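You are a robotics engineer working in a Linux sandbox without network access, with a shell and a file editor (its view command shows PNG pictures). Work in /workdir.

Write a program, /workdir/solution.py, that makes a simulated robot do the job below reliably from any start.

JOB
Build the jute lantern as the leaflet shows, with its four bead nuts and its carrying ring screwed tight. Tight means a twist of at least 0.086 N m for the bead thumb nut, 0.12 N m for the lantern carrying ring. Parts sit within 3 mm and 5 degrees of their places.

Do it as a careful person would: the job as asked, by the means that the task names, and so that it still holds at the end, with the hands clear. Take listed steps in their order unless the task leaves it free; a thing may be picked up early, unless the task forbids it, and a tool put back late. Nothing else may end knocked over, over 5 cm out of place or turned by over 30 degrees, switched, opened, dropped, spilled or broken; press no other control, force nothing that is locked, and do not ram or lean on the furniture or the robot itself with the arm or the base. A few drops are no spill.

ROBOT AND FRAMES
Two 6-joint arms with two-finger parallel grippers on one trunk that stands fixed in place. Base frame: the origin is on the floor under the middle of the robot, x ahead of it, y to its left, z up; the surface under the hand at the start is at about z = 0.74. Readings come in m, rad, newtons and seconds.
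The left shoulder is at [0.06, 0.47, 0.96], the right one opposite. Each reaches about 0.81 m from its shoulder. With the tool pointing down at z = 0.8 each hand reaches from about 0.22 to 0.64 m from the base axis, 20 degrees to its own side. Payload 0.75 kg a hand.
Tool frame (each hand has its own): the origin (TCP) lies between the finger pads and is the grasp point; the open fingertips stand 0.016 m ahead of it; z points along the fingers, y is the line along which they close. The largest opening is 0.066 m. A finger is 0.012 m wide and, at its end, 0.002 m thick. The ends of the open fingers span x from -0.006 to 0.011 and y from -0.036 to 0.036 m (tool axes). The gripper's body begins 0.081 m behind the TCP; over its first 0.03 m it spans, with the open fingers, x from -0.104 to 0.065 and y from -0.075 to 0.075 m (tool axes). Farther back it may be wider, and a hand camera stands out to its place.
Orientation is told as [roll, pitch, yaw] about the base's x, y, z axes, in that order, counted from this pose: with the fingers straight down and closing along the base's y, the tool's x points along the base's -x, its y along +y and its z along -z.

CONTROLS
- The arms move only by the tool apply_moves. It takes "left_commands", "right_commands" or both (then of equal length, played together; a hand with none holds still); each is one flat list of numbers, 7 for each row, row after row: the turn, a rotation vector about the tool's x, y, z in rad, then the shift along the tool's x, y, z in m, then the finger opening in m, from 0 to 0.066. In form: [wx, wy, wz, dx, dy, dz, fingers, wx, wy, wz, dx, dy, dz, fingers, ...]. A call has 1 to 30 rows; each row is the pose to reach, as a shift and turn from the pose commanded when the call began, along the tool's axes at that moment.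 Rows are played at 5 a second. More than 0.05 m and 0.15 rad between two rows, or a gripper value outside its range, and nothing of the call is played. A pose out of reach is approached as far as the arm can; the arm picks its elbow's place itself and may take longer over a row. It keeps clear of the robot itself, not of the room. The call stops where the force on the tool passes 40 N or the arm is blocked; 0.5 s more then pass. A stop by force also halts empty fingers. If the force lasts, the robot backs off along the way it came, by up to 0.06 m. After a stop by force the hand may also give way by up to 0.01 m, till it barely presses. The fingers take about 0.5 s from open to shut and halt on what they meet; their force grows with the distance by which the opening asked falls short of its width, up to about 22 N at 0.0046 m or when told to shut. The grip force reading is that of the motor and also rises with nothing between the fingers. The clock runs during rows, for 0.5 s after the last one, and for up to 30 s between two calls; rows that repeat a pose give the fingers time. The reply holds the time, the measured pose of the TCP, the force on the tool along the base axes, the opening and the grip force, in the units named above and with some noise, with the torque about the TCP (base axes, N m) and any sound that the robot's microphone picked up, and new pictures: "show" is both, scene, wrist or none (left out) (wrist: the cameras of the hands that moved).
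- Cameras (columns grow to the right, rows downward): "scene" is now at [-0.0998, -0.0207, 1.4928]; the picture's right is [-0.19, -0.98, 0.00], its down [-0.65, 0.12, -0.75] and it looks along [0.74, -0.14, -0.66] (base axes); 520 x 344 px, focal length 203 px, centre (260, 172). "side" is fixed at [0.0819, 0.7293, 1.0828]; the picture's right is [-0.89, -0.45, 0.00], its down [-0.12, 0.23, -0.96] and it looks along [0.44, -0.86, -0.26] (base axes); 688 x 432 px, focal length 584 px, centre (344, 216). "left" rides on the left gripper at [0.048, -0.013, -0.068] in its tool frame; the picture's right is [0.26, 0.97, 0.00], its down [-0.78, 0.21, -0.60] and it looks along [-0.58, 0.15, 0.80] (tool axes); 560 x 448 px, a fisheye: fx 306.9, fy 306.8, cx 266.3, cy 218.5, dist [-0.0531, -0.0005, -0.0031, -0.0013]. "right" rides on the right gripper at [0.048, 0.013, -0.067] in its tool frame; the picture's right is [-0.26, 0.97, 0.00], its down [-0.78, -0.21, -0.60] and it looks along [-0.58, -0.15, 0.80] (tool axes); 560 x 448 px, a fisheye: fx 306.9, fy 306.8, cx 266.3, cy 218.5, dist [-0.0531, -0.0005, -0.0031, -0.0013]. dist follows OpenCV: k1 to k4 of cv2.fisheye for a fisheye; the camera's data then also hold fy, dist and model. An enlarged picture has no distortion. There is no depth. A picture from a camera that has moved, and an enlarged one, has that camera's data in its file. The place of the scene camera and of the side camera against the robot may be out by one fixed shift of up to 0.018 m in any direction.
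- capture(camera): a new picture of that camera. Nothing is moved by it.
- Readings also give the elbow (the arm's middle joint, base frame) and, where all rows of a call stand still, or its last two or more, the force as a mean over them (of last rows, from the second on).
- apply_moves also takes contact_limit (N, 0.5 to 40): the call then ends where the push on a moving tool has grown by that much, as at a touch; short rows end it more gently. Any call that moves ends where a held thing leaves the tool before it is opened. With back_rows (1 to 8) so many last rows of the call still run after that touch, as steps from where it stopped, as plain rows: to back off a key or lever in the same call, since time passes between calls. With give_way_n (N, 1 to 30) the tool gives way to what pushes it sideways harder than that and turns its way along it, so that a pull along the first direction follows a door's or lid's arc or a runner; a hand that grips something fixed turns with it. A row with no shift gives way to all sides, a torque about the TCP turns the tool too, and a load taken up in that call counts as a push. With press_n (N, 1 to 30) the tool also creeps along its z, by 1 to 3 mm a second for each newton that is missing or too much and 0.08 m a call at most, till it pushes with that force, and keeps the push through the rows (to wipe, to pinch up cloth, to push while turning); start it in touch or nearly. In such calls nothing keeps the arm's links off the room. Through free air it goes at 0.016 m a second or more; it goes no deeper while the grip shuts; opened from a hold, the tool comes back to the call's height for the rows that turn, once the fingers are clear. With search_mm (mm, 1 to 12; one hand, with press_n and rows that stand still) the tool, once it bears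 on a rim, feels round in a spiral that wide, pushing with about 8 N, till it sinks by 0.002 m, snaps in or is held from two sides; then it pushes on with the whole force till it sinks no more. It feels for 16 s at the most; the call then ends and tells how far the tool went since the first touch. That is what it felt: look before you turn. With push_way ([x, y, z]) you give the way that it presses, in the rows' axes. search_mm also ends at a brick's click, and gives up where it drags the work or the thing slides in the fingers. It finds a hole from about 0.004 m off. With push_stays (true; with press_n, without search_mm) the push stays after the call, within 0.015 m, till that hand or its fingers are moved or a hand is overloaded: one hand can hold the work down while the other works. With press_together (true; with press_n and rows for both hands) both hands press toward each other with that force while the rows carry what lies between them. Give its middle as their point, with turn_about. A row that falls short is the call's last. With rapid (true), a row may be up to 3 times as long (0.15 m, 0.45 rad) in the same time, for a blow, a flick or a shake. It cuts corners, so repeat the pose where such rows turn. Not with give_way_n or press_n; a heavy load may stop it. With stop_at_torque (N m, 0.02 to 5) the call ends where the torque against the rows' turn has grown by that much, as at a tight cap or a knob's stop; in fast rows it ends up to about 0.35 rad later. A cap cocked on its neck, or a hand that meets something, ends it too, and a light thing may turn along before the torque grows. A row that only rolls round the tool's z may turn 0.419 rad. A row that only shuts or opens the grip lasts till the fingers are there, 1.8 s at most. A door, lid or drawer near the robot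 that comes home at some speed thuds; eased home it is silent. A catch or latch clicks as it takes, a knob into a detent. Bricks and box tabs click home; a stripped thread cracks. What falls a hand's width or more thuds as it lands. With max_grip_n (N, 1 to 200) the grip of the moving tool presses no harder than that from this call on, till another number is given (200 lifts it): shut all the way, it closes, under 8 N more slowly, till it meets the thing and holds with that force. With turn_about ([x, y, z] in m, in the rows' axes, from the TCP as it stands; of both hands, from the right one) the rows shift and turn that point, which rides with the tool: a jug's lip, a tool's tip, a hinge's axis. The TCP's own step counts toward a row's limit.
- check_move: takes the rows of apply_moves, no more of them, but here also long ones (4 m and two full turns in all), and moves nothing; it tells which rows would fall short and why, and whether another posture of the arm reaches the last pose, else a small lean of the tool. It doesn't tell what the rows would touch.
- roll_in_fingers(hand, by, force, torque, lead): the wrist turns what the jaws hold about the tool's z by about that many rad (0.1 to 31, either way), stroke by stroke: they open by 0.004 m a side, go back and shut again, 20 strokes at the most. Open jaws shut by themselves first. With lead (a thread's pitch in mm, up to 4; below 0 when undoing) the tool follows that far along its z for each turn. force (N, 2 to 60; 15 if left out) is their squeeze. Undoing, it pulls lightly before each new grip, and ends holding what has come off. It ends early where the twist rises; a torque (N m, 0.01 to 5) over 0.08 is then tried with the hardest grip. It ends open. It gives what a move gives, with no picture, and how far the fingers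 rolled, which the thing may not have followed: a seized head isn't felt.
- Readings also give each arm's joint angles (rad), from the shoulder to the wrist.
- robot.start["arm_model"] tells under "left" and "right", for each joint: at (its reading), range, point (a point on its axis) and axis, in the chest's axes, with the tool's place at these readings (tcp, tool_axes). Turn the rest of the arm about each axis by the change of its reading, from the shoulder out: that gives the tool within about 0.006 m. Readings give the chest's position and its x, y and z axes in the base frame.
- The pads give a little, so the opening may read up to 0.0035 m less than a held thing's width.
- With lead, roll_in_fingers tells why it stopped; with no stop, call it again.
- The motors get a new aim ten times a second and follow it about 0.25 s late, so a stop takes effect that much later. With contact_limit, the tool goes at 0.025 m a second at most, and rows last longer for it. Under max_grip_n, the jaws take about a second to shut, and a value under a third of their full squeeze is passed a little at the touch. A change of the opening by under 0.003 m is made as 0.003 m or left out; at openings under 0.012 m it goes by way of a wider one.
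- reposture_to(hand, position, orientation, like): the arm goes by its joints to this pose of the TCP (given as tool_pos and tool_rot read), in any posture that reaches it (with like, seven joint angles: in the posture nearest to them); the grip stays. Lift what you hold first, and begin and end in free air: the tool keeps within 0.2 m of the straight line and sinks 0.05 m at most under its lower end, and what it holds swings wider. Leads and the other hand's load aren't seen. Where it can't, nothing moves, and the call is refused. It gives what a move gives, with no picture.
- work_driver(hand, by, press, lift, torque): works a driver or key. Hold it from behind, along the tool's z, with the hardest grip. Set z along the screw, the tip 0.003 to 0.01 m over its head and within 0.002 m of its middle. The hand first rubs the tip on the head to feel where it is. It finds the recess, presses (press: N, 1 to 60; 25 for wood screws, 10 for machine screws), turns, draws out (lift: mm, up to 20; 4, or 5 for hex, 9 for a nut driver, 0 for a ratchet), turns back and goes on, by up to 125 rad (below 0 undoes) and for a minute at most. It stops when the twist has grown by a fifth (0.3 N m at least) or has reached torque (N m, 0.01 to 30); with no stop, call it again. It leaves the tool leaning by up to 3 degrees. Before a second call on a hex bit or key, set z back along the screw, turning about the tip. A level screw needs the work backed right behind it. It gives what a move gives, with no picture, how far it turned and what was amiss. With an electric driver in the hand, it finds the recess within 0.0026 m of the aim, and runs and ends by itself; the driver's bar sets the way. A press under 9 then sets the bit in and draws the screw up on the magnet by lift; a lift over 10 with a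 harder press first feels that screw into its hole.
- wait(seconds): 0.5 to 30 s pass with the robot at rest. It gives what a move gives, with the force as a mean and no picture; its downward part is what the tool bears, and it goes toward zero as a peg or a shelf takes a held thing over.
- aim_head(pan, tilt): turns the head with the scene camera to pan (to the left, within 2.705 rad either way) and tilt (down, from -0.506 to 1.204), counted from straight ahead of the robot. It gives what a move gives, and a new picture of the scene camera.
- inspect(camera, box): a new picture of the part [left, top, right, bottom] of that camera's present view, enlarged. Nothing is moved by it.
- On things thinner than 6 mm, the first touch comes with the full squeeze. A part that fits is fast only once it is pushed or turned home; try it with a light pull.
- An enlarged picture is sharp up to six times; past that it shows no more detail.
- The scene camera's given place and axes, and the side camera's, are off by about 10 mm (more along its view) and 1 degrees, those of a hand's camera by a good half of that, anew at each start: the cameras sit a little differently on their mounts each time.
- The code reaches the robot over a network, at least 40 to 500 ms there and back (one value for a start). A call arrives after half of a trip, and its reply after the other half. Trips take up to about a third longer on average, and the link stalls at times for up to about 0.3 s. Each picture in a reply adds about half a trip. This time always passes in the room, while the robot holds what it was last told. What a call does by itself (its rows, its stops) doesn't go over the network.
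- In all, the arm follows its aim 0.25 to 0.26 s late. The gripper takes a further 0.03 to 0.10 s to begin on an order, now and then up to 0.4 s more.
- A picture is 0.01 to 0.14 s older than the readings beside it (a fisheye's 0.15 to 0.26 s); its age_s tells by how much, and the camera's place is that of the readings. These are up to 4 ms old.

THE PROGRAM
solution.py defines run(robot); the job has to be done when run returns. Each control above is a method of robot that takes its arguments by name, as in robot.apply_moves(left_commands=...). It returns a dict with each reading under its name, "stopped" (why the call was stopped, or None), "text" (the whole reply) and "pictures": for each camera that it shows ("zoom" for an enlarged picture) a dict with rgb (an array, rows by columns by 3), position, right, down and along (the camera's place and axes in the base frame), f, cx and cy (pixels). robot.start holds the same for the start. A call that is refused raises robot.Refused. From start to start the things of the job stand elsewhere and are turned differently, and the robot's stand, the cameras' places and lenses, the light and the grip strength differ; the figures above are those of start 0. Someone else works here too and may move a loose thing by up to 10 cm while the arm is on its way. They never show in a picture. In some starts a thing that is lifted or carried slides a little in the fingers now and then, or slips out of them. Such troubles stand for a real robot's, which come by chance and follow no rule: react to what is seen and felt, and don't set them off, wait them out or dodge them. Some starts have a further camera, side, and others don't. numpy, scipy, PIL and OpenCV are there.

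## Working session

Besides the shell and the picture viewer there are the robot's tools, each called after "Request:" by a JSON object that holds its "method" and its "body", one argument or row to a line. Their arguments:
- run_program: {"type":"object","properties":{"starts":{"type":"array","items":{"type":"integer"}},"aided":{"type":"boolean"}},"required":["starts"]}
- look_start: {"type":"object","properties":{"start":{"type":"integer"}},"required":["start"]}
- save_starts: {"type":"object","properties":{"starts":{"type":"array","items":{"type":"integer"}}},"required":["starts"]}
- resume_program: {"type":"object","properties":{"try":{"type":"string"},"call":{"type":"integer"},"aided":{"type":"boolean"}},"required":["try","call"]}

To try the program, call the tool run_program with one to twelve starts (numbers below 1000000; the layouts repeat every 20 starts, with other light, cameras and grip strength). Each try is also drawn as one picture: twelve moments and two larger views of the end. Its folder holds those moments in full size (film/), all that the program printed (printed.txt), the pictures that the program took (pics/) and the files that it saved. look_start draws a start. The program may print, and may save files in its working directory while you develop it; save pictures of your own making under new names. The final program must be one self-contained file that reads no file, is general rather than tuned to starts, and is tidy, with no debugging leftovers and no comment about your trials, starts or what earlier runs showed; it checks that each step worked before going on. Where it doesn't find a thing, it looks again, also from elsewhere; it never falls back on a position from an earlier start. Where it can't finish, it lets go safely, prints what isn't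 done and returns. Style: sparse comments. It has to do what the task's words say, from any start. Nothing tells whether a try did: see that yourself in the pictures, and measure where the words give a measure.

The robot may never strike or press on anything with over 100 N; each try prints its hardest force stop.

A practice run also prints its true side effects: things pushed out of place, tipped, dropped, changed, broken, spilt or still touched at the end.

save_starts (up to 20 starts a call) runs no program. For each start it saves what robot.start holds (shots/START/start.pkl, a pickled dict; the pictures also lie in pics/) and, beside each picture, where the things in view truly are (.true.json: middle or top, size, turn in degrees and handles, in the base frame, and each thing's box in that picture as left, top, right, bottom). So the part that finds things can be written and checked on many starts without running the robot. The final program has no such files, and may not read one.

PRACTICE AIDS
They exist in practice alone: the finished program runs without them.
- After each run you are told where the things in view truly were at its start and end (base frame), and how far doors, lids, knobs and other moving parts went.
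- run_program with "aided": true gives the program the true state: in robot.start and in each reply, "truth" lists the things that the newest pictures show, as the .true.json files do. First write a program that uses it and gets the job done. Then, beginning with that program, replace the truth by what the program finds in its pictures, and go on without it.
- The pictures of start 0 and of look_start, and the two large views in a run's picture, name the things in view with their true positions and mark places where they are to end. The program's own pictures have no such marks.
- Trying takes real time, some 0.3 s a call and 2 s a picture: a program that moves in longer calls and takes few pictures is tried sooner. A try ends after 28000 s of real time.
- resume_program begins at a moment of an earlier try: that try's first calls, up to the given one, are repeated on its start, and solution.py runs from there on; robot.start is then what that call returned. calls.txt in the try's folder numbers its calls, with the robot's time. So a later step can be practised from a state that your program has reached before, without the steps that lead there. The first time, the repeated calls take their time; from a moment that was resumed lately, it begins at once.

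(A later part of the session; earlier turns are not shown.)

```bash
cd /workdir; cat src/h_hands.py src/i_find.py
```

```text
# ---------------------------------------------------------------- basic skills

LIFT = 0.036


class Place:
    """Where a kind of part belongs on its anchor. On its way in it can catch at the mouths: heights over that place."""

    def __init__(self, kind, anchor, point, mouths, yaw=0.0, label=None, guides=(), slack=1.3):
        self.kind, self.anchor, self.label, self.guides = kind, anchor, label, list(guides)
        self.offset, self.mouths, self.slack = at(*vec(*point) * MM, yaw), [mouth * MM for mouth in mouths], slack * MM

    @property
    def T(self):
        return self.anchor.T @ self.offset

    def miss(self, part):
        """How far the part is off sideways, how high it stands, and by how much it leans."""
        local = inv(self.T) @ part.T
        return norm(local[:2, 3]), local[2, 3], lean_of(local)

    def has_entered(self, part):
        aside, height, lean = self.miss(part)
        return aside < 6 * MM and height < self.mouths[0] + 2 * MM and lean < 12 * DEG

    def turn_of(self, part):
        """That one of the part's equal turns which it is nearest to."""
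        return min(TURNS[self.kind], key=lambda T: abs(yaw_of(inv(self.T @ T) @ part.T)))


class Worker(Cell):
    def __init__(self, robot):
        super().__init__(robot)
        self.grips = make_grips(self.shapes)

    def tune(self, arm):
        """Learns the arm's errors from a few looks at the base."""
        target, good = vec(-0.02, -0.03 * arm.side, 0.03), 0
        for n, (heading, rise) in enumerate([(35, 50), (5, 30), (85, 35), (45, 70), (50, 22), (20, 45), (70, 55), (30, 35)]):
            def wish(h, r, far):
                return 4 * wrap(h - heading * DEG * arm.side) ** 2 + 6 * (r - rise * DEG) ** 2 + 4 * far

            q = self.viewpoint(arm, target, 0.05, wish, self.landmarks, near=0.33 if n == 0 else 0.2)
            if q is None:
                continue
            self.travel(arm, q, (0.05, 0.016, OPEN, 0.03)[n % 4])
            self.look([arm], spots=[(target, 0.1)])
            good += self.quality > 0.4
            if n < 3 or np.trace(arm.mount.cov[3:, 3:]) > (2 * MM) ** 2:
                self.find_mount(arm)
            if good == 5:
                return
        if good < 3:
            raise Trouble(f'the {arm.name} hand camera does not make out the base')

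    def adjust(self, arm, goal, point, tolerance, tries=5):
        """Trims the hand until the point that it carries (given where it is to be) is within tolerance across."""
        local = carry(inv(goal), point)
        for _ in range(tries):
            hand = arm.hand()
            miss, askew = point - carry(hand, local), norm(twist_between(hand, goal)[:3])
            if norm(miss[:2]) < tolerance and abs(miss[2]) < tolerance + MM and askew < 0.8 * DEG:
                return
            arm.slide(goal if askew > 0.5 * DEG else shifted(hand, miss))

    def spot(self, part):
        return carry(part.T, part.shape.middle), 1.15 * part.shape.radius + 4 * MM

    def holder(self, part):
        return next((arm for arm in self.arms if arm.held is part), None)

    def check_hold(self, arm, eyes, spots, also=()):
        """Measures how the held part sits; between flat pads it can slide two ways and pivot."""
        part, hand = arm.held, arm.hand()
        if not self.has_load(arm):
            raise Trouble(f'the {part.name} has left the {arm.name} hand')
        x, y, z = hand[:3, :3].T
        ways = vec([*y, *np.cross(y, part.p - carry(hand, TIP))], [0, 0, 0, *x], [0, 0, 0, *z]).T * [2.5 * DEG, 2.5 * MM, 2.5 * MM]
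        for wide in (1, 16):
            part.cov = wide * (ways @ ways.T + spread(0.8, 0.8, 0.6, 0.6))
            for body in also:
                body.cov = spread(0.2, 1, 0.4, 0.3)
            (share, count), *_ = self.look(eyes, [part, *also], spots, starts=16 * int(np.sqrt(wide)))
            if share > 0.5:
                return
        if share < 0.3 and count > 8:
            raise Trouble(f'the {part.name} is not in the {arm.name} hand as it should be')

    def has_load(self, arm):
        return arm.opening > 0.45 * arm.hold.width

    def reach(self, arm, part, grip):
        """Brings the open fingers round the part."""
        was, T = part.T, part.T @ grip.T
        self.travel(arm, arm.solve(shifted(T, T[:3, :3] @ grip.out)), grip.gap())
        part.cov = spread(1, 3, 2.5, 1.2)
        (share, count), = self.look([arm], [part], [self.spot(part)])
        change = twist_between(was, part.T)
        if share < 0.3 or count < 10 or norm(change[3:]) > 8 * MM or norm(change[:3]) > 10 * DEG:
            part.shown = 0
            raise Trouble(f'the {part.name} is not where it was')
        T, arm.hold = part.T @ grip.T, grip
        near = shifted(T, T[:3, :3] @ (grip.out - 0.018 * unit(grip.out)))
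        arm.slide(near)
        self.adjust(arm, near, carry(near, TIP), 1.0 * MM, 3)
        arm.slide(T, 0.005, free=False)
        self.adjust(arm, T, carry(T, TIP), 1.2 * MM, 2)

    def pick(self, arm, part, grip, T, rise):
        """Takes the part, which lies at T, from the bench or from the other hand."""
        giver, part.T = self.holder(part), T
        if giver:
            giver.take(part)
        else:
            self.park(self.other(arm))
        self.reach(arm, part, grip)
        arm.set_gap(0, rest=1, max_grip_n=200)
        note('grip', part.name, arm.opening / MM, grip.width / MM, twist_between(part.T @ grip.T, arm.hand()) / U)
        if abs(arm.opening + MM - grip.width) > 3 * MM:
            raise Trouble(f'the grip missed the {part.name}')
        arm.take(part)
        arm.grip[1, 3] = inv(grip.T)[1, 3]
        if giver:
            self.let_go(giver)
            self.park(giver)
        elif rise:
            arm.slide(shifted(arm.hand(), UP * rise), 0.006, rest=3, partly=True)
        part.cov = spread(2.5, 2.5, 1.5, 1.5)
        self.look([arm], [part], [self.spot(part)])

    def let_go(self, arm):
        """Opens as wide as there is room for, and backs off until the fingers are clear."""
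        hand, grip = arm.hand(), arm.hold
        out = hand[:3, :3] @ grip.out
        q = arm.solve(shifted(hand, np.outer([0, 0.5, 1], out)))
        things = self.obstacles(arm, [part for part in self.parts if norm(part.p - carry(hand, inv(grip.T)[:3, 3])) < 8 * MM])
        roomy = [share for share in (2, 1.5, 1, 0.75) if clearance(arm.hull(q, grip.gap(share)), things, 0.01).min() > 3 * MM]
        arm.play([arm.q], free=False)
        arm.held = None
        arm.set_gap(grip.gap(max(roomy, default=0.5)), max_grip_n=200)
        arm.hold = None
        arm.slide(shifted(hand, out), 0.007, rest=3, partly=True)

    def watch(self, arm, point, radius, skip):
        """Brings the idle hand's camera to see the point across the working hand's line of sight."""
        helper, way = self.other(arm), point - arm.camera().p

        def wish(heading, rise, far):
            return 1.2 * np.cos(heading - np.arctan2(way[1], way[0])) ** 2 + 4 * far + 1.5 * (rise - 0.55) ** 2

        q = self.viewpoint(helper, point, radius, wish, skip, near=0.19)
        if q is None:
            return [arm, self.head]
        self.travel(helper, q)
        return [arm, helper, self.head]

    def bring(self, arm, T, tolerance):
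        self.adjust(arm, T @ inv(arm.grip), T[:3, 3], tolerance)

    def lower(self, arm, T):
        arm.slide(T @ inv(arm.grip), 0.003, free=False, rest=2)

    def insert(self, arm, place, goal):
        """Lowers the held part to its place in short steps, pecking at each mouth and wherever else it catches."""
        part, top, goal = arm.held, place.mouths[0], inv(place.T) @ goal
        radius = max(0.03, 1.1 * norm(part.shape.corners[:, :2], axis=1).max())

        def over(height, misses=0):
            aside = 0.45 * MM * np.sqrt(misses // 2) * vec(np.cos(2.4 * misses), np.sin(2.4 * misses), 0)
            return shifted(place.T @ goal @ at(0, 0, 0, 0.4 * MM / part.shape.width * (0, 1, -1)[misses % 3]), aside + UP * height)

        if not place.has_entered(part):
            self.park(self.other(arm))
            self.travel(arm, arm.solve(over(top + 0.014) @ inv(arm.grip)))
        eyes = self.watch(arm, over(top)[:3, 3], 0.7 * radius, [part, self.base, *place.guides])
        misses, due, guided = 0, np.inf, False
        for _ in range(50):
            spot = over(0)[:3, 3] + UP * np.clip(part.p[2] - over(0)[2, 3] - 5 * MM, 0, top)
            self.check_hold(arm, [arm] if guided else eyes, [] if guided else [(spot, radius)], () if guided else place.guides)
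            height = part.p[2] - over(0)[2, 3]
            note('insert', part.name, 'h', height / MM, 'due', due / MM, 'misses', misses, twist_between(over(height), part.T)[:5] / U[:5], arm.moment)
            if height < place.slack:
                return
            mouth = max([m for m in place.mouths if m < height + 2 * MM], default=0)
            if height > due:
                misses, mouth = misses + 1, max(mouth, height)
                if misses > 14:
                    break
                self.jostled()
                arm.slide(over(mouth + 4 * MM) @ inv(arm.grip), 0.004)
            elif due < np.inf and not guided:
                misses = 0
            if height > mouth + 20 * MM or not mouth:
                aim = max(height - 26 * MM, mouth + 4 * MM if mouth else -3 * MM)
                due, guided = max(aim + 6 * MM, place.slack) if aim > 0 else place.slack, aim > mouth + 16 * MM
                self.lower(arm, over(aim))
            else:
                self.bring(arm, over(mouth + 2.5 * MM, misses), 0.5 * MM)
                due, guided = max(mouth - 2 * MM, place.slack), False
                self.lower(arm, over(max(mouth - 6 * MM, -3 * MM), misses))
        raise Trouble(f'the {part.name} does not go in')

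    def set_down(self, arm, T):
        part = arm.held
        self.park(self.other(arm))
        self.travel(arm, arm.solve(shifted(T, UP * 0.018) @ inv(arm.grip)))
        self.check_hold(arm, [arm, self.head], [self.spot(part)])
        self.bring(arm, shifted(T, UP * 0.005), 2 * MM)
        self.lower(arm, shifted(T, -UP * 0.003))
        if part.p[2] > T[2, 3] + 4 * MM:
            raise Trouble(f'something lies under the {part.name}')
        self.let_go(arm)
        part.T, part.cov = T, spread(1, 3, 2.5, 0.5)
        self.look([arm], [part], [self.spot(part)])

    def hand_over(self, giver, T, grip, turn_by):
        part = giver.held
        self.park(self.other(giver))
        self.travel(giver, giver.solve(T @ inv(giver.grip)))
        self.check_hold(giver, [giver], [self.spot(part)])
        self.pick(self.other(giver), part, grip, part.T @ turn_by, 0)

    def arc(self, arm, part, centre):
        """The best sweep of this hand round the upright part: its cost, the arm, the grip and the first and last heading."""
        things, headings = self.obstacles(arm, [part], False), np.arange(180, -540, -4) * DEG
        best = np.inf, arm, None, 0, 0
        for grip in self.grips['turn ' + part.name]:
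            poses = frame(rot_z(headings[:90]), centre) @ grip.T
            q = arm.solve(poses)
            fine = (leeway(q) > 0.03) & (np.abs(q - np.roll(q, 1, 0)).max(1) < 0.2)
            fine &= leeway(arm.solve(shifted(poses, poses[:, :3, :3] @ grip.out))) > 0
            if fine.any():
                fine[fine] = clearance(arm.hull(q[fine], grip.gap()), things, 0.01) > 2 * MM
            for start, end in np.flatnonzero(np.diff(np.r_[0, fine, fine, 0].astype(int))).reshape(-1, 2):
                spare = max(end - start - 54, 0) // 2
                high, low = headings[start + spare], headings[end - spare - 1]
                if high - low > 0.3:
                    best = min(best, (grip.cost + 2 / (high - low), arm, grip, high, low), key=first)
        return best

# ---------------------------------------------------------------- finding things

class Finder(Worker):
    def __init__(self, robot):
        super().__init__(robot)
        self.surveys, self.overviews, self.last_seen = [], [], {}

    def find_kit(self):
        """Finds the teal mat in the head camera and measures the base on it."""
        for pan in (0, 0.5, -0.5, 1.0, -1.0):
            picture = self.robot.aim_head(pan=pan, tilt=0.86)['pictures']['scene']
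            kit = mat_pose(picture)
            if kit is None:
                continue
            middle = kit[:3, 3] - picture['position']
            picture = self.robot.aim_head(pan=float(np.arctan2(middle[1], middle[0])), tilt=0.86)['pictures']['scene']
            if self.settle_on(picture, mat_pose(picture)):
                return
        raise Trouble('the mat with the kit is nowhere in sight')

    def settle_on(self, picture, kit):
        if kit is None:
            return False
        self.stand_at(inv(kit))
        camera = Body('scene', inv(kit) @ given_pose(picture), cov=spread(0.8, 0.8, 12, 12))
        fit([View(picture, camera)], self.things(), [camera], self.landmarks, starts=96, rounds=6)
        camera.cov = 9 * camera.cov + spread(0.1, 0.1, 1, 1)
        self.head.saw(camera)
        self.look([self.head], spots=[(vec(0, y, 0.03), 0.13) for y in (-0.28, 0, 0.28)])
        self.stand_at(self.head.pose.T @ inv(given_pose(picture)))
        return self.quality > 0.4

    def overview(self):
        self.look([self.head], spots=[(vec(-0.06, y, 0.02), 0.23) for y in (-0.24, 0.24)])
        return self.views

    def find_leaflet(self, views):
        """Finds the leaflet's white lower edge on the table behind the mat."""
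        best = 0.5
        for yaw in np.arange(-16, 17) * DEG:
            points = np.c_[tuple(grid(np.arange(0.13, 0.27, 0.003), np.arange(-0.35, 0.35, 0.005), [-9 * MM]))] @ rot_z(yaw).T
            white = 0
            for view in views:
                tone = tones(view.sample(points))
                white = np.maximum(white, (tone[:, 0] > -0.6) & (np.abs(tone[:, 1:]).max(1) < 0.15))
            white = white.reshape(-1, 140).astype(np.float32)
            edge = cv2.blur(white[3:] * (1 - white[:-3]), (85, 1), borderType=cv2.BORDER_CONSTANT)
            if edge.max() > best:
                best, self.leaflet.T = edge.max(), at(*points[140 * 3 + edge.argmax(), :2], 0, yaw)

    def loose(self, kind=None):
        held = [arm.held for arm in self.arms]
        return [part for part in self.parts if part not in self.built + held and kind in (None, part.name)]

    def missing(self):
        return [kind for kind, count in KIT.items() if sum(part.name == kind for part in self.parts) < count]

    def survey(self, eye, views):
        """Forgets the loose parts that the views show gone or show better, and takes in the missing ones that they show."""
        self.surveys = [Survey(view, self.bench, self.things()[1:]) for view in views]
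        for part in self.loose():
            others = [thing for thing in self.things()[1:] if thing is not part]
            shown, filled = max(survey.match(part, survey.open(others))[2:] for survey in self.surveys)
            if shown > 0.5 and (filled < 0.5 or part.shown < min(shown - 0.1, 0.7)):
                note('GONE', part.name, part.p / MM, shown, filled)
                self.forget(part)
        for kind in self.missing():
            while kind in self.missing() and self.discover(kind, eye):
                pass

    def scan(self):
        for arm in self.arms:
            self.park(arm)
        self.survey(self.head, self.overview())
        self.overviews = self.surveys

    def forget(self, part):
        self.parts.remove(part)
        self.last_seen[part.name] = part.p

    def discover(self, kind, eye):
        shape, things = self.shapes[kind], self.things()[1:]
        spots = [([(survey.match(Body(kind, T, shape), survey.open(things))[0], T)], survey)
                 for holder in HOLDERS.get(kind, []) for T in [at(*vec(*holder) * MM)] for survey in self.surveys]
        if max([poses[0][0] for poses, _ in spots], default=0) < 0.45:
            spots += [(poses, survey) for survey in self.surveys for poses in survey.search(kind, shape, things)]
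        least = 0.45 if kind == 'ring' else 0.36
        for poses, survey in sorted(spots, key=lambda spot: -max(map(first, spot[0])))[:3]:
            trials = [Body(kind, T, shape) for rating, T in poses if rating > max(least, 0.7 * max(map(first, poses)))]
            if not trials:
                break
            views = eye.close_up(survey.view.camera, *self.spot(trials[0])) or [survey.view]
            share, part = max([(self.study(trial, views, 3), trial) for trial in trials], key=first)
            rating, _, part.shown, _ = survey.match(part, survey.open(things))
            note('FOUND', kind, share, rating, part.shown, pose_text(part.T))
            if share > 0.45 and rating > least:
                if kind == 'panel':
                    part.label = 'rosette' if self.redness(part, views[0]) > 0.1 else 'lattice'
                self.parts.append(part)
                return True
        return False

    def peer(self, point, radius, skip=()):
        """Surveys the surroundings of the point from above with a hand's camera; returns the enlarged views."""
        for arm in sorted(self.arms, key=lambda arm: norm(arm.frames(HOME)[0][:3, 3] - point)):
            self.park(self.other(arm))
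            q = self.viewpoint(arm, point, radius, lambda heading, rise, far: 2 * (rise - 1.15) ** 2 + 3 * far, skip, near=0.19)
            if q is not None:
                self.travel(arm, q, OPEN)
                self.look([arm, self.head], spots=[(point, 1.6 * radius)])
                self.survey(arm, self.views[:1])
                return self.views[1:]
        return []

    def hunt(self, wanted):
        """Looks into what the head camera cannot see, until wanted() is true."""
        points = np.c_[tuple(grid(np.arange(-0.21, 0.22, 0.02), np.arange(-0.48, 0.49, 0.02), [0.01]))]
        unseen = clearance(np.c_[points, 0 * points[:, 0]][:, None], self.things()[1:], 0.02) > 0.01
        off_mat = norm(points - np.clip(points, (-0.19, -0.39, 0), (0.13, 0.39, 1)), axis=1)
        hope = np.exp(-off_mat / 0.04) + sum(2 * np.exp(-norm(points - p, axis=1) / 0.07) for p in self.last_seen.values())
        nearby = np.exp(-np.sum((points[:, None] - points) ** 2, -1) / 0.04 ** 2)
        for _ in range(14):
            for survey in self.surveys:
                unseen &= ~survey.bare(points, self.things()[1:])
            if wanted() or not unseen.any():
                break
            k = np.argmax(nearby @ (unseen * hope) * unseen)
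            unseen &= nearby[k] < 0.5
            note('HUNT', points[k] / MM, self.missing())
            self.peer(points[k], 0.03)

    def examine(self, part):
        """Finds the part anew from close by, and returns it as two cameras see it."""
        middle = carry(part.T, part.shape.middle)
        if part.name not in HOLDERS:
            part.shown = 0
        views = self.peer(middle, part.shape.radius, [part])
        for part in self.loose(part.name):
            if norm(carry(part.T, part.shape.middle) - middle) < max(part.shape.radius, 0.015):
                if views:
                    self.study(part, views, 3)
                note('EXAMINED', part.name, pose_text(part.T))
                return part
        raise Trouble(f'the {part.name} is not where it was')

    def study(self, part, views, doubt):
        """Tries the ways in which the part may be turned and keeps the one that the views bear out best."""
        things, shape = [thing for thing in self.things() if thing is not part], part.shape
        middle, ray = carry(part.T, shape.middle), unit(part.p - views[0].camera.p)
        uneven = np.ptp(ground(1.4 * carry(part.T, shape.corners) - 0.4 * middle)) > 0 and (ground(middle) < 0 or part.name in ('ring', 'nut'))
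        level = lean_of(part.T) < 0.1 and not uneven and part.name != 'nut'
        surveys = [Survey(view, self.bench, things[1:] + [part]) for view in views if part.name == 'ring']
        trials = []
        for aspect in ASPECTS.get(part.name, [EYE]):
            R = part.T[:3, :3] @ aspect
            rise = carry(resting(shape, R, middle) - resting(shape, part.T[:3, :3], middle), shape.middle)[2]
            trial = Body(part.name, frame(R, middle - R @ shape.middle + ray * rise / min(ray[2], -0.3)), shape)
            trial.cov = spread(1 if level else 12 if uneven or part.name == 'nut' else 3, 8, doubt, 0.7)
            trial.cov[3:, 3:] += np.outer(ray, ray) * ((7 if uneven else 0.5) * MM) ** 2
            share, _ = fit(views, things + [trial], [trial], [trial], starts=32, rounds=5, spacing=4)[trial]
            looks = [survey.match(trial, survey.open(things[1:]))[0] for survey in surveys] or [hollows_shown(view, trial, things) for view in views]
            trials.append((share + 0.7 * np.mean(looks), share, trial))
        _, share, best = max(trials, key=first)
        part.T, part.cov = best.T, best.cov
        return share

    def redness(self, part, view):
        points = np.c_[tuple(grid([0], np.linspace(-20, 20, 15), np.linspace(30, 70, 15)))] * MM
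        return np.mean(tones(view.sample(carry(part.T, points)))[:, 1] > 0.55)


def hollows_shown(view, part, things):
    """How well the dark spots on the part agree with its holes and grooves (a correlation)."""
    corners = view.project(carry(part.T, part.shape.corners))
    pixels = np.c_[tuple(grid(*np.linspace(corners.min(0), corners.max(0), 80).T))]
    _, owner, paint, rise = cast(view.camera.p, view.rays(pixels), [part] + things)
    own = (owner == 0) & view.lens.shows(pixels) & ((rise > 0.7) | (part.name != 'post'))
    hollow = np.isin(paint[own], [PAINT['hollow'], PAINT['bore']])
    if not 3 < hollow.sum() < len(hollow):
        return 0
    dark = -tones(cv2.remap(view.rgb, pixels[None, own].astype(np.float32), None, cv2.INTER_LINEAR))[0, :, 0]
    return np.corrcoef(hollow, np.maximum(dark, np.median(dark)))[0, 1]


def mat_pose(picture):
    """The kit's frame in the robot's, roughly, from the teal that the picture shows at the height of the table."""
    view = View(picture, Body('scene', given_pose(picture)))
    tone = tones(view.level(1))
    teal = (tone[..., 1] < -0.17) & (tone[..., 2] < -0.03)
    points = view.on_level(np.argwhere(teal)[:, ::-1], 0.75)
    cells = ((points[:, :2] + 1) / 0.01).astype(int)
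    near = np.all((cells >= 0) & (cells < 200), axis=1)
    plan = np.zeros((200, 200), np.uint8)
    plan[tuple(cells[near].T)] = 1
    _, labels = cv2.connectedComponents(cv2.dilate(cv2.morphologyEx(plan, cv2.MORPH_OPEN, np.ones((2, 2))), np.ones((7, 7))))
    labels = labels[tuple(cells[near].T)]
    if np.count_nonzero(labels) < 500:
        return None
    points = points[near][labels == np.bincount(labels[labels > 0]).argmax()]
    yaws = np.arange(-45, 45, 0.5) * DEG
    ends = np.percentile(points @ rot_z(yaws), [0.2, 99.8], axis=1)
    k = np.prod((ends[1] - ends[0])[:, :2], axis=1).argmin()
    return frame(rot_z(yaws[k])) @ at(*(ends[:, k].mean(0) - vec(DIM['mat_x0'] + DIM['mat_x1'], 0, 0) * MM / 2))
```

```bash
cd /workdir; cat src/j_job.py dev/harness.py dev/lib.py dev/mock.py
```

```text
# ---------------------------------------------------------------- the job

RELAY = 1.2
STANDS = dict(post=yawed(EYE, 360, 45), ring=yawed(RING_LYING, 360, 45), plate=yawed(EYE, 90, 30))
# Pitch and depth of the thread, the squeeze to turn with, and the twist to end at.
THREADS = dict(nut=(0.8 * MM, 5.5 * MM, 20, 0.14), ring=(1.0 * MM, 6 * MM, 14, 0.18))


class Planner(Finder):
    """Each plan is a cost and the first thing to do."""

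    def stage(self, arm, part, grips, poses, rise, spare=1.0, more=()):
        return Stage(arm, grips, poses, rise, self.obstacles(arm, [part], False) + list(more), spare, len(grips.T) == 1)

    def sources(self, part):
        """For each arm that may begin: its grips, and the stage of picking up unless it holds the part already."""
        arm, grips, poses = self.holder(part), self.grips[part.name], part.T @ TURNS[part.name]
        if arm:
            grips = arm.hold[None]
            grips.T = inv(arm.grip)[None]
            return {arm: (grips, [])}
        if part.name in FLIPS and lean_of(part.T) > 0.5:
            poses = np.r_[poses, part.T @ FLIPS[part.name] @ TURNS[part.name]]
        return {arm: (grips, [self.stage(arm, part, grips, poses, LIFT)]) for arm in self.arms}

    def begin(self, arm, part, grip, poses, then):
        return then if arm.held is part else partial(self.pick, arm, part, grip, poses[0], LIFT)

    def at_place(self, arm, part, grips, place):
        return self.stage(arm, part, grips, place.T @ TURNS[part.name], place.mouths[0] + 0.014, 0.5)

    def plan(self, parts, place, straight=True):
        """The cheapest way for one of the parts to its place: straight, by way of the mat, or from hand to hand."""
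        best, sources = (np.inf, None, None), {part: self.sources(part) for part in parts}
        for part in parts if straight else []:
            for arm, (grips, picks) in sources[part].items():
                cost, j, poses = cheapest(*picks, self.at_place(arm, part, grips, place), limit=best[0])
                if poses:
                    best = cost, part, self.begin(arm, part, grips[j], poses, partial(self.insert, arm, place, poses[-1]))
        for part in parts:
            puts = {arm: self.at_place(arm, part, self.grips[part.name], place) for arm in self.arms}
            least = min(cheapest(*picks)[0] if picks else 0 for _, picks in sources[part].values())
            least += RELAY + min(cheapest(stage, limit=best[0] - RELAY - least)[0] for stage in puts.values())
            ways = self.handovers if part.name in ('panel', 'plate') else self.stopovers
            if least < best[0]:
                best = min([best, *ways(part, sources[part], puts, best[0])], key=first)
        note('PLAN', place.kind, best[0], best[2] and best[2].func.__name__, best[2] and best[2].args[0].name)
        return best

    def free_spots(self, part):
        """Spots on the mat with room for the part, those first that both hands reach well and that were seen bare."""
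        points = np.c_[tuple(grid(np.arange(-0.16, 0.11, 0.03), np.arange(-0.27, 0.28, 0.03), [0]))]
        size = 0.03 if part.name == 'ring' else part.shape.width
        things = [thing for thing in self.landmarks[1:] + self.parts if thing is not part] + [self.leaflet]
        room = clearance(np.c_[points + 0.008 * UP, np.full(len(points), size)][:, None], things, 0.06)
        far = np.max([norm(points - arm.frames(HOME)[0][:3, 3], axis=1) for arm in self.arms], 0)
        around = (points[:, None] + np.r_[circle(6), [UP * 0]] * size).reshape(-1, 3)
        bare = np.any([survey.bare(around, []) for survey in self.overviews], 0).reshape(len(points), -1).all(1)
        fits = (room > 0.02) & (points[:, 0] - size > DIM['mat_x0'] * MM)
        return points[fits][np.argsort((far - 2 * room - bare)[fits])]

    def stopovers(self, part, sources, puts, limit):
        for point in self.free_spots(part)[:8]:
            for R in STANDS.get(part.name, [EYE]):
                poses = resting(part.shape, R, point) @ TURNS[part.name]
                rest = RELAY + min(cheapest(self.stage(arm, part, put.grips, poses, LIFT), put, limit=limit - RELAY)[0]
                                   for arm, put in puts.items())
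                for arm, (grips, picks) in sources.items() if rest < limit else []:
                    cost, j, found = cheapest(*picks, self.stage(arm, part, grips, poses, LIFT), limit=limit - rest)
                    if found:
                        limit = cost + rest - 0.05
                        yield cost + rest, part, self.begin(arm, part, grips[j], found, partial(self.set_down, arm, found[-1]))

    def handovers(self, part, sources, puts, limit):
        for giver, (grips, picks) in sources.items():
            taker = self.other(giver)
            for ahead, yaw in itertools.product((0.3, 0.37), vec(0, 25, -25, 50, -50) * DEG):
                poses = at(*carry(self.trunk.T, vec(ahead, 0, 0))[:2], 0.2, yaw) @ TURNS[part.name]
                take = self.stage(taker, part, puts[taker].grips, poses, 0)
                for _ in range(8):
                    rest, k, taken = cheapest(take, puts[taker], limit=limit - RELAY)
                    if not taken:
                        break
                    grip = take.grips[k]
                    T = taken[0] @ grip.T
                    hands = [body for step in (0, T[:3, :3] @ grip.out) for body in taker.bodies(taker.solve(shifted(T, step)), grip.gap())]
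                    cost, j, found = cheapest(*picks, self.stage(giver, part, grips, poses, 0, more=hands), limit=limit - RELAY - rest)
                    if found:
                        limit = cost + rest + RELAY - 0.05
                        then = partial(self.hand_over, giver, found[-1], grip, inv(found[-1]) @ taken[0])
                        yield cost + rest + RELAY, part, self.begin(giver, part, grips[j], found, then)
                        break
                    take.cost[norm((poses[:, None] @ take.grips.T - T)[..., :3, 3], axis=-1) < 0.008] = np.inf


class Builder(Planner):
    def places(self):
        """The leaflet's steps in their order."""
        base, rod = self.base, DIM['rod']
        yield Place('socket', base, (0, 0, 12), [6])
        yield Place('candle', base, (0, 0, 15.5), [14.5])
        for k in (0, 3, 1, 2):
            yield Place('post', base, (*np.multiply(CORNERS[k], rod), 12), [129, 108, 6], np.pi + k * np.pi / 2)
        for i, j in ((1, 0), (-1, 0), (0, 1), (0, -1)):
            posts = [part for part in self.built if part.name == 'post' and part.p @ (i, j, 0) > 0]
            yield Place('panel', base, (i * rod, j * rod, 18), [100], abs(j) * np.pi / 2, 'lattice' if j else 'rosette', posts)
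        yield Place('plate', base, (0, 0, 118), [23])
        plate = self.built[-1]
        for k in (0, 3, 1, 2):
            yield Place('nut', base, (*np.multiply(CORNERS[k], rod), 139), [9.5], slack=1.5)
        yield Place('roof', plate, (0, 0, 0), [8], guides=[plate])
        roof = self.built[-1]
        yield Place('ring', roof, (0, 0, DIM['knob_z'] + 6), [4], guides=[roof], slack=1.5)

    def candidates(self, place):
        return [part for part in self.loose(place.kind) if part.label == place.label]

    def choose(self, place):
        """Looks the bench over and returns the part that is best taken next."""
        self.scan()
        if not self.candidates(place):
            self.hunt(lambda: self.candidates(place))
        parts = self.candidates(place)
        if not parts:
            raise Trouble(f'no {place.kind} is in sight')
        part = parts[0] if len(parts) == 1 else self.plan(parts, place)[1] or parts[0]
        return part if part.name in ('panel', 'plate') and part.shown else self.examine(part)

    def fetch(self, place, regrip):
        """Gets a part of the right kind into its place, and returns the arm that holds it there."""
        part = next((part for part in self.parts if part not in self.built and part.name == place.kind
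                     and (self.holder(part) or place.has_entered(part))), None) or self.choose(place)
        if place.has_entered(part) and not self.holder(part):
            (_, j, poses), arm = min([(cheapest(*picks), arm) for arm, (_, picks) in self.sources(part).items()], key=lambda way: way[0][0])
            if poses:
                self.pick(arm, part, self.grips[part.name][j], poses[0], 0)
                self.insert(arm, place, place.T @ place.turn_of(part))
                return arm
        regrip &= bool(self.holder(part))
        for _ in range(7):
            action = self.plan([part], place, not regrip)[2] or regrip and self.plan([part], place)[2]
            if not action:
                break
            action()
            if action.func == self.insert:
                return action.args[0]
            regrip = False
        raise Trouble(f'no hand can bring the {part.name} to its place')

    def put(self, place, attempt):
        arm = self.fetch(place, attempt % 2 == 0)
        part = arm.held
        self.jostled()
        self.let_go(arm)
        for wide in (1, 9):
            part.cov = wide * spread(1, 1.5, 1, 2)
            (share, _), = self.look([arm, self.other(arm), self.head], [part], [self.spot(part)])
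            if share > 0.45:
                break
        aside, height, lean = place.miss(part)
        note('PLACED', part.name, share, aside / MM, height / MM, lean / DEG)
        if share < 0.25:
            self.forget(part)
        if share < 0.25 or aside > 3 * MM or height > place.slack + MM or lean > 5 * DEG:
            raise Trouble(f'the {part.name} does not sit in its place')
        self.built.append(part)

    def screw(self, place, attempt):
        """Turns the last part home stroke by stroke, and judges by its height and by the twist that it takes."""
        part = self.built[-1]
        pitch, depth, squeeze, torque = THREADS[part.name]
        _, arm, grip, high, low = min([self.arc(arm, part, part.p) for arm in self.arms], key=first)
        if not grip:
            raise Trouble(f'no hand can turn the {part.name}')
        period = 0.1 if part.name == 'nut' else np.pi if high - low > np.pi else np.pi / 2
        note('ARC', part.name, arm.name, np.arccos(-grip.T[2, 2]) / DEG, high / DEG, low / DEG)

        def centre():
            return np.r_[place.T[:2, 3], part.p[2]]

        def start():
            return min(high + 0.2 - (high + 0.2 - yaw_of(part.T)) % period, high)

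        def sweep(begin, end, drop=0.0):
            shares = np.linspace(0, 1, int(abs(end - begin) / (7.8 * DEG)) + 2)[1:]
            return arm.solve(frame(rot_z(begin + shares * (end - begin)), centre() - np.outer(shares, UP * drop)) @ grip.T)

        self.park(self.other(arm))
        part.T, heading = frame(rot_z(yaw_of(part.T)), centre()), start()
        self.reach(arm, part, Grips(**{**vars(grip), 'T': at(0, 0, 0, heading - yaw_of(part.T)) @ grip.T}))
        turned, seated, felt, idle = 0.0, 0.0, 0, []
        while turned < 2 * np.pi * (depth / pitch + 3):
            height, headings = place.miss(part)[1] + depth, np.linspace(high, low, 60)
            headings = headings[leeway(arm.solve(frame(rot_z(headings), centre()) @ grip.T)) > -0.02]
            high, low = headings[[0, -1]] if len(headings) > 30 else (high, low)
            arm.set_gap(0, max_grip_n=squeeze)
            note('shut', state(self, arm))
            if arm.opening < 4 * MM:
                raise Trouble(f'the grip missed the {part.name}')
            begin, near, tight = heading, height < 1.5 * pitch, False
            while heading > low + 1e-3 and not tight and not (felt and begin - heading > 0.5):
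                end = max(heading - 0.8, low) if near else low
                drop = pitch * (heading - end) / (2 * np.pi)
                try:
                    arm.play(sweep(heading, end, drop + 0.5 * MM), free=False, stop_at_torque=torque)
                except Stopped:
                    tight = True
                part.T = shifted(part.T, -UP * drop * (height > 0))
                heading += wrap(yaw_of(arm.hand() @ inv(grip.T)) - heading) if tight else end - heading
                twist = arm.moment @ arm.hand()[:3, 2]
                note('   turn', heading / DEG, 'twist', twist, tight, state(self, arm), 'lag', (arm.command - arm.q) * 1e3)
                tight |= near and len(idle) > 0 and abs(twist - np.median(idle)) > 0.8 * torque * max(-grip.T[2, 2], 0.7)
                idle += [twist] * (not near)
            turned, seated = turned + begin - heading, seated + (begin - heading) * (height < 0.6 * MM)
            part.T = frame(rot_z(yaw_of(part.T) + heading - begin), part.p)
            arm.play([arm.q], free=False)
            arm.set_gap(grip.gap())
            arm.play(sweep(heading, start()), rest=2)
            heading = start()
            part.cov = spread(0.3, 6, 0.4, 0.8)
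            self.jostled(0.1)
            self.look([arm, self.head], [part], [self.spot(part)])
            height = place.miss(part)[1] + depth
            felt = felt + 1 if tight and height < MM else 0
            note('STROKE', 'turns', turned / 2 / np.pi, 'height', height / MM, 'tight', tight, 'felt', felt, 'seated', seated / 2 / np.pi)
            if felt == 2 or seated > 2.6 * np.pi * MM / pitch:
                return self.let_go(arm)
            heading = min(heading + wrap(yaw_of(part.T) - heading, period), high) if part.name == 'ring' else high
            self.adjust(arm, frame(rot_z(heading), centre()) @ grip.T, centre(), 0.7 * MM, 3)
        raise Trouble(f'the {part.name} does not screw home')

    def recover(self, place):
        """Brings both hands into the clear after a mishap."""
        for arm in self.arms:
            if arm.held and not self.has_load(arm):
                self.forget(arm.held)
                arm.held = None
            if arm.held:
                inside = place.has_entered(arm.held)
                rise = place.mouths[0] + 0.014 - place.miss(arm.held)[1] if inside else LIFT - arm.held.p[2]
                if rise > 0:
                    arm.slide(shifted(arm.hand(), UP * rise), 0.004, rest=2, partly=True)
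            elif arm.hold:
                self.let_go(arm)
        self.jostled(0.1)

    def persist(self, step, place):
        for attempt in range(1, 7):
            try:
                if attempt > 1:
                    self.recover(place)
                return step(place, attempt)
            except (Trouble, self.robot.Refused) as trouble:
                note('TROUBLE', trouble)
                last = trouble
        raise Trouble(str(last))

    def prepare(self):
        for arm in self.arms:
            arm.sync(HOME)
        self.find_kit()
        self.find_leaflet(self.overview())
        self.scan()
        for arm in self.arms:
            self.tune(arm)
            self.park(arm)

    def fit_in(self, place):
        self.persist(self.put, place)
        if place.kind in THREADS:
            self.persist(self.screw, place)
exec(open('/workdir/dev/plan1.py').read().split("if __name__")[0].replace('Cell(R)','Builder(R)'))
import traceback
cv2.setNumThreads(1)
START=int(os.getcwd().split('start')[-1].split('_')[0]) if 'start' in os.getcwd() else 0
LOG=open('log.txt','w',buffering=1) if 'runs' in os.getcwd() else sys.stdout
STATE=dict(calls=0,t=0,looks=0)
U=np.r_[[DEG]*3,[MM]*3]
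def log(*a):
    print(f'[{STATE["calls"]} {STATE["t"]:.0f}s]',*[f'{x:.2f}' if isinstance(x,(float,np.floating)) else x for x in a],file=LOG)
note=log
SERVO=[]
_send=Arm.send
def send(self,commands,gap,**o):
    q,c=self.q,self.command
    try: _send(self,commands,gap,**o)
    finally: SERVO.append((STATE['calls'],self.name,q,c,commands[-6:],len(commands),self.q,self.lag.copy(),gap,sys._getframe(2).f_code.co_name,sys._getframe(3).f_code.co_name))
Arm.send=send
class Spy:
    def __init__(s,robot): s.r=robot; s.start=robot.start; s.Refused=robot.Refused; s.last=robot.start
    def __getattr__(s,k):
        f=getattr(s.r,k)
        def g(**kw):
            r=f(**kw); STATE['calls']+=1
            if 'time_s' in r: STATE['t']=r['time_s']
            if 'left_tool_pos' in r: s.last=r
            if r.get('stopped'): log('STOPPED',r['stopped'])
            for line in r.get('text','').split('\n'):
                if k not in('capture','inspect','aim_head') and not line.startswith(('left','right','time_s','chest','head','stopped')) and line.strip(): log('TEXT',line[:200])
            return r
        return g
def pose_text(T): return f'p{T[:3,3]/MM} lean{np.r_[T[:2,2]/DEG]} yaw{yaw_of(T)/DEG:.1f}'
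_look=Cell.look
def look(self,eyes,subjects=(),*a,**k):
    before=[e.camera().T for e in eyes]; was=[s.T for s in subjects]; t=time.process_time()
    r=_look(self,eyes,subjects,*a,**k); STATE['looks']+=1; n=STATE['looks']
    log(f'look{n}',f'q={self.quality:.2f}',*[f'{e.name[0]}{twist_between(T,e.camera().T)/U}' for e,T in zip(eyes,before)],'base',twist_between(frame(),self.base.T)[2:5]/U[2:5],f'{time.process_time()-t:.1f}s')
    for s,T,x in zip(subjects,was,r): log('   ',s.name,f'{x[0]:.2f}/{x[1]}',pose_text(s.T),'d',twist_between(T,s.T)/U)
    if self.views:
        os.makedirs('looks',exist_ok=True); W=self.things()
        sheet([overlay(v,W,self.landmarks+self.built+list(subjects),spacing=9) for v in self.views],f'looks/{n:03d}.jpg',min(3,len(self.views)))
    return r
Cell.look=look
def true_start(w):
    for a in w.arms: a.sync(HOME)
    B=trueB(START)
    pic=w.robot.aim_head(pan=float(np.arctan2(B[1],B[0]+.1)),tilt=0.86)['pictures']['scene']
    w.stand_at(at(*-B)); w.parts=true_parts(w,START)
    cam=Body('scene',shifted(given_pose(pic),-B),cov=spread(1,1,15,15))
    fit([View(pic,cam)],w.things(),[cam],w.landmarks+w.parts,starts=64,rounds=6); cam.cov=cam.cov*9+spread(.1,.1,1,1); w.head.pose=cam
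    w.look([w.head],spots=[(vec(0,y,.03),.13) for y in(-.28,0,.28)])
    w.stand_at(w.head.pose.T@inv(given_pose(pic)))
    log('footing',twist_between(at(*-B),w.trunk.T)/U)
def tune(w,a):
    w.tune(a); log(a.name,'errors',a.errors/np.r_[[DEG]*9,[MM]*3,[DEG]*3,[MM]*3],'mount',twist_between(a.given_mount,a.mount.T)/U)
def P(w,kind): return [p for p in w.parts if p.name==kind]
def guarded(go):
    def run(robot):
        try: go(Spy(robot))
        except Exception: traceback.print_exc(file=LOG); print(traceback.format_exc()[-200:])
        pickle.dump(SERVO,open('servo.pkl','wb')); print('calls',STATE['calls'],'robot s',STATE['t'],'cpu',round(time.process_time()),'MB',__import__('resource').getrusage(0).ru_maxrss//1024)
    return run

def state(w,a): r=w.robot.last; return f"gap {r[a.name+'_finger_gap']*1e3:.1f} F {r[a.name+'_finger_force']} f {np.array(r[a.name+'_ft_force'])} m {np.array(r[a.name+'_moment'])}"
def checkpoint(w,name):
    r=w.robot; views=w.views,w.surveys,w.overviews; w.views=None; w.surveys=w.overviews=[]; objs=[w,w.head,*w.arms]
    for o in objs: o.robot=None
    import types
    def dump(o):
        if isinstance(o,(Body,Eye,Cell)): return o
    sh={id(s):k for k,s in w.shapes.items()}
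    class Pk(pickle.Pickler):
        def persistent_id(self,o):
            if isinstance(o,Shape) and id(o) in sh: return ('shape',sh[id(o)])
            if isinstance(o,type) and o.__name__ in globals() and globals()[o.__name__] is o and o.__module__ not in('numpy',): return ('class',o.__name__)
    g=w.grips; w.grips=None
    Pk(open(f'ck_{name}_{STATE["calls"]}_{STATE["t"]:.1f}.pkl','wb')).dump((w,dict(STATE))); w.grips=g; w.views,w.surveys,w.overviews=views
    for o in objs: o.robot=r
    log('CHECKPOINT',name)
def restore(robot):
    t=robot.start['time_s']
    if t<1: return None,None
    f=[f for f in sorted(glob.glob(f'/workdir/runs/*_start{START}*/ck_*_*_*.pkl')) if abs(float(f[:-4].split('_')[-1])-t)<.35][-1]; log('restore',f,t)
    S={k:m(DIM) for k,m in MAKERS.items()}
    class Un(pickle.Unpickler):
        def persistent_load(self,p): return S[p[1]] if p[0]=='shape' else globals()[p[1]]
    w,st=Un(open(f,'rb')).load(); STATE.update(st); w.grips=make_grips(w.shapes)
    for o in (w,w.head,*w.arms): o.robot=robot
    return w,os.path.basename(f).split('_')[1]
import glob,os,pickle,sys,time,json
os.environ['OPENBLAS_NUM_THREADS']='1'
for _f in sorted(glob.glob('/workdir/src/*.py')): exec(compile(open(_f).read(),_f,'exec'))
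np.set_printoptions(precision=2,suppress=True,linewidth=200)
def overlay(view,things,wanted=None,scale=1.0,spacing=4):
    e=visible_edges(view,things,wanted or things,spacing)
    im=cv2.resize(view.rgb,None,fx=scale,fy=scale,interpolation=cv2.INTER_CUBIC).copy()
    for u in (e['uv']+.5)*scale-.5: cv2.circle(im,tuple(np.round(u*16).astype(int)),12,(255,0,255),-1,cv2.LINE_AA,4)
    return im
def sheet(ims,out,cols=3,labels=None):
    h=max(m.shape[0] for m in ims);w=max(m.shape[1] for m in ims)
    W=np.zeros((h*((len(ims)+cols-1)//cols),w*cols,3),np.uint8)
    for i,m in enumerate(ims):
        m=np.ascontiguousarray(m).copy()
        if labels: cv2.putText(m,str(labels[i]),(4,16),0,.55,(255,255,0),1,cv2.LINE_AA)
        W[h*(i//cols):h*(i//cols)+m.shape[0],w*(i%cols):w*(i%cols)+m.shape[1]]=m
    cv2.imwrite(out,W[...,::-1])
PL=[(0.54,0.145),(0.59,0.145),(0.59,0.145),(0.54,-0.005),(0.49,0.095),(0.54,0.045),(0.54,0.095),(0.54,-0.005),(0.59,0.095),(0.54,0.045),(0.49,-0.005),(0.49,-0.005),(0.54,0.145),(0.54,0.045),(0.54,0.095),(0.54,0.145),(0.59,0.045),(0.49,0.195),(0.49,0.045),(0.54,0.045)]
def trueB(n): return np.array([PL[n%20][0]-.035,PL[n%20][1]-.19,.749])
def truth(n):
    seen={}
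    for f in glob.glob(f'/workdir/shots/{n%20}/pics/*.true.json'):
        for t in json.load(open(f))['things']: seen[(t['name'],tuple(t['centre']))]=t
    return [seen[k] for k in sorted(seen)]
"""Kinematic dry run of the whole job: python3 dev/mock.py [-v] [-kinds] layouts"""
exec(open('/workdir/dev/harness.py').read())
VERB='-v' in sys.argv
RINGS={1:(-140,-374,-7,-51),5:(-63,-352,-13,-54),6:(-188,-287,49,-27),7:(-145,-289,-31,-46),8:(-69,-411,-9,56),11:(128,-436,-3,57),13:(-71,-278,-13,-54),14:(39,-359,-2,56),15:(-112,-392,-57,-3),9:(30,-345,-2,56)}
OUT=[]
def note(*a):
    if VERB and a[0] not in('insert','shut','   turn','STROKE','grip'): log(*a)
    if a[0]=='PLAN': OUT.append(f'{a[3]and a[3][:3]}{a[4]and a[4][0].upper()}{a[2]:.1f}')
    if a[0]=='TROUBLE': OUT.append(f'!!{a[1]}')
    if a[0]=='ARC': OUT.append(f'arc{a[2][0].upper()}{a[4]-a[5]:.0f}@{a[3]:.0f}')
state=lambda *a:''
class Fake:
    class Refused(Exception): pass
    def __init__(s,n): s.start=pickle.load(open(f'/workdir/shots/{n%20}/start.pkl','rb')); s.T={}; s.gap=dict(left=OPEN,right=OPEN); s.low=1
    def reply(s,stopped=None):
        r=dict(stopped=stopped)
        for k,T in s.T.items(): r.update({k+'_tool_pos':T[:3,3],k+'_tool_rot':Rotation.from_matrix(T[:3,:3]@TOOL_DOWN).as_euler('xyz'),k+'_finger_gap':s.gap[k],k+'_moment':[0,0,0]})
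        return r
    def reposture_to(s,hand,position,orientation,like):
        s.T[hand]=frame(Rotation.from_euler('xyz',orientation).as_matrix()@TOOL_DOWN,position); return s.reply()
    def apply_moves(s,left_commands=None,right_commands=None,**o):
        k='left' if left_commands else 'right'; rows=np.reshape(left_commands or right_commands,(-1,7)); arm=[a for a in s.w.arms if a.name==k][0]
        assert len(rows)<=30 and rows[:,6].min()>=0 and rows[:,6].max()<=OPEN+1e-9
        P=s.T[k]@frame(turn(rows[:,:3]),rows[:,3:6]); STATE['t']+=.2*len(rows)+.9; STATE['calls']+=1
        if 'stop_at_torque' in o and s.place.miss(s.w.built[-1])[1]+THREADS[s.place.kind][1]<1e-5: return s.reply('stopped; now the measured')
        s.T[k]=P[-1]; s.gap[k]=max(rows[-1,6],arm.hold.width-MM if arm.hold else 0)
        q=joints_at(arm.side,P); skip=[p for p in s.w.parts if arm.hold and norm(carry(p.T,p.shape.middle)-arm.hand()[:3,3])<.07 and p.name==s.place.kind]
        s.low=min(s.low,clearance(arm.hull(q,np.maximum(rows[:,6],s.gap[k])),s.w.obstacles(arm,skip),.01).min())
        return s.reply()
Arm.trail=lambda self,q,way:np.zeros(6)
def look(self,eyes,subjects=(),*a,**k):
    STATE['t']+=1.5; self.quality=1; return [(1,100)]*len(subjects)
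Cell.look=look
Finder.scan=lambda self:[self.park(a) for a in self.arms]
Finder.survey=lambda *a:None
def examine(self,part):
    self.views=[0]; self.peer(*self.spot(part),[part]); return part
Finder.examine=examine
_insert=Worker.insert
def insert(self,arm,place,goal):
    part=arm.held; _insert(self,arm,place,goal); part.T=place.T@place.turn_of(part); arm.take(part)
Worker.insert=insert
Survey.bare=lambda s,p,t:np.ones(len(p),bool)
def setup(n):
    R=Fake(n); w=Builder(R); R.w=w; w.stand_at(at(*-trueB(n))); w.parts=true_parts(w,n); w.overviews=[Survey.__new__(Survey)]
    for p in w.parts:
        if p.name!='panel': p.label=None
    x,y,a,b=RINGS.get(n%20) or list(RINGS.values())[n%10]; Rr=rot_z(np.arctan2(b,a)+np.pi/2)@RING_LYING; sh=w.shapes['ring']
    w.parts.append(Body('ring',resting(sh,Rr,vec(x,y,0)*MM+Rr@sh.middle),sh))
    for a in w.arms: a.sync(HOME)
    return w,R
if __name__=='__main__':
  only=[a[2:] for a in sys.argv if a.startswith('--')]
  for n in [int(a) for a in sys.argv[1:] if a.isdigit()]:
    w,R=setup(n); t0=time.process_time(); STATE['t']=0; line=[]
    for place in w.places():
        R.place=place; OUT.clear(); R.low=1; t=STATE['t']
        try:
            if only and place.kind not in only: raise Trouble('skip')
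            w.persist=lambda step,place:step(place,1)
            w.fit_in(place)
        except Trouble as e:
            if str(e)!='skip': OUT.append(f'FAIL({e})')
            for a in w.arms:
                a.held=a.hold=None; a.sync(HOME)
            if not w.built or w.built[-1].name!=place.kind or norm(w.built[-1].p-place.T[:3,3])>.02:
                c=w.candidates(place); p=min(c,key=lambda p:norm(p.p-place.T[:3,3])); p.T=shifted(place.T,-UP*THREADS.get(place.kind,[0,0])[1]); w.built.append(p)
        if OUT: line.append(f"{place.kind[:3]}: {' '.join(o for i,o in enumerate(OUT) if not i or o!=OUT[i-1])}"+(f' low{R.low/MM:.1f}' if R.low<.5*MM else '')+(f" {STATE['t']-t:.0f}s" if STATE['t']-t>200 else ''))
    print(n,f"{STATE['t']:.0f}s cpu{time.process_time()-t0:.0f} |",' | '.join(line),flush=True)
```

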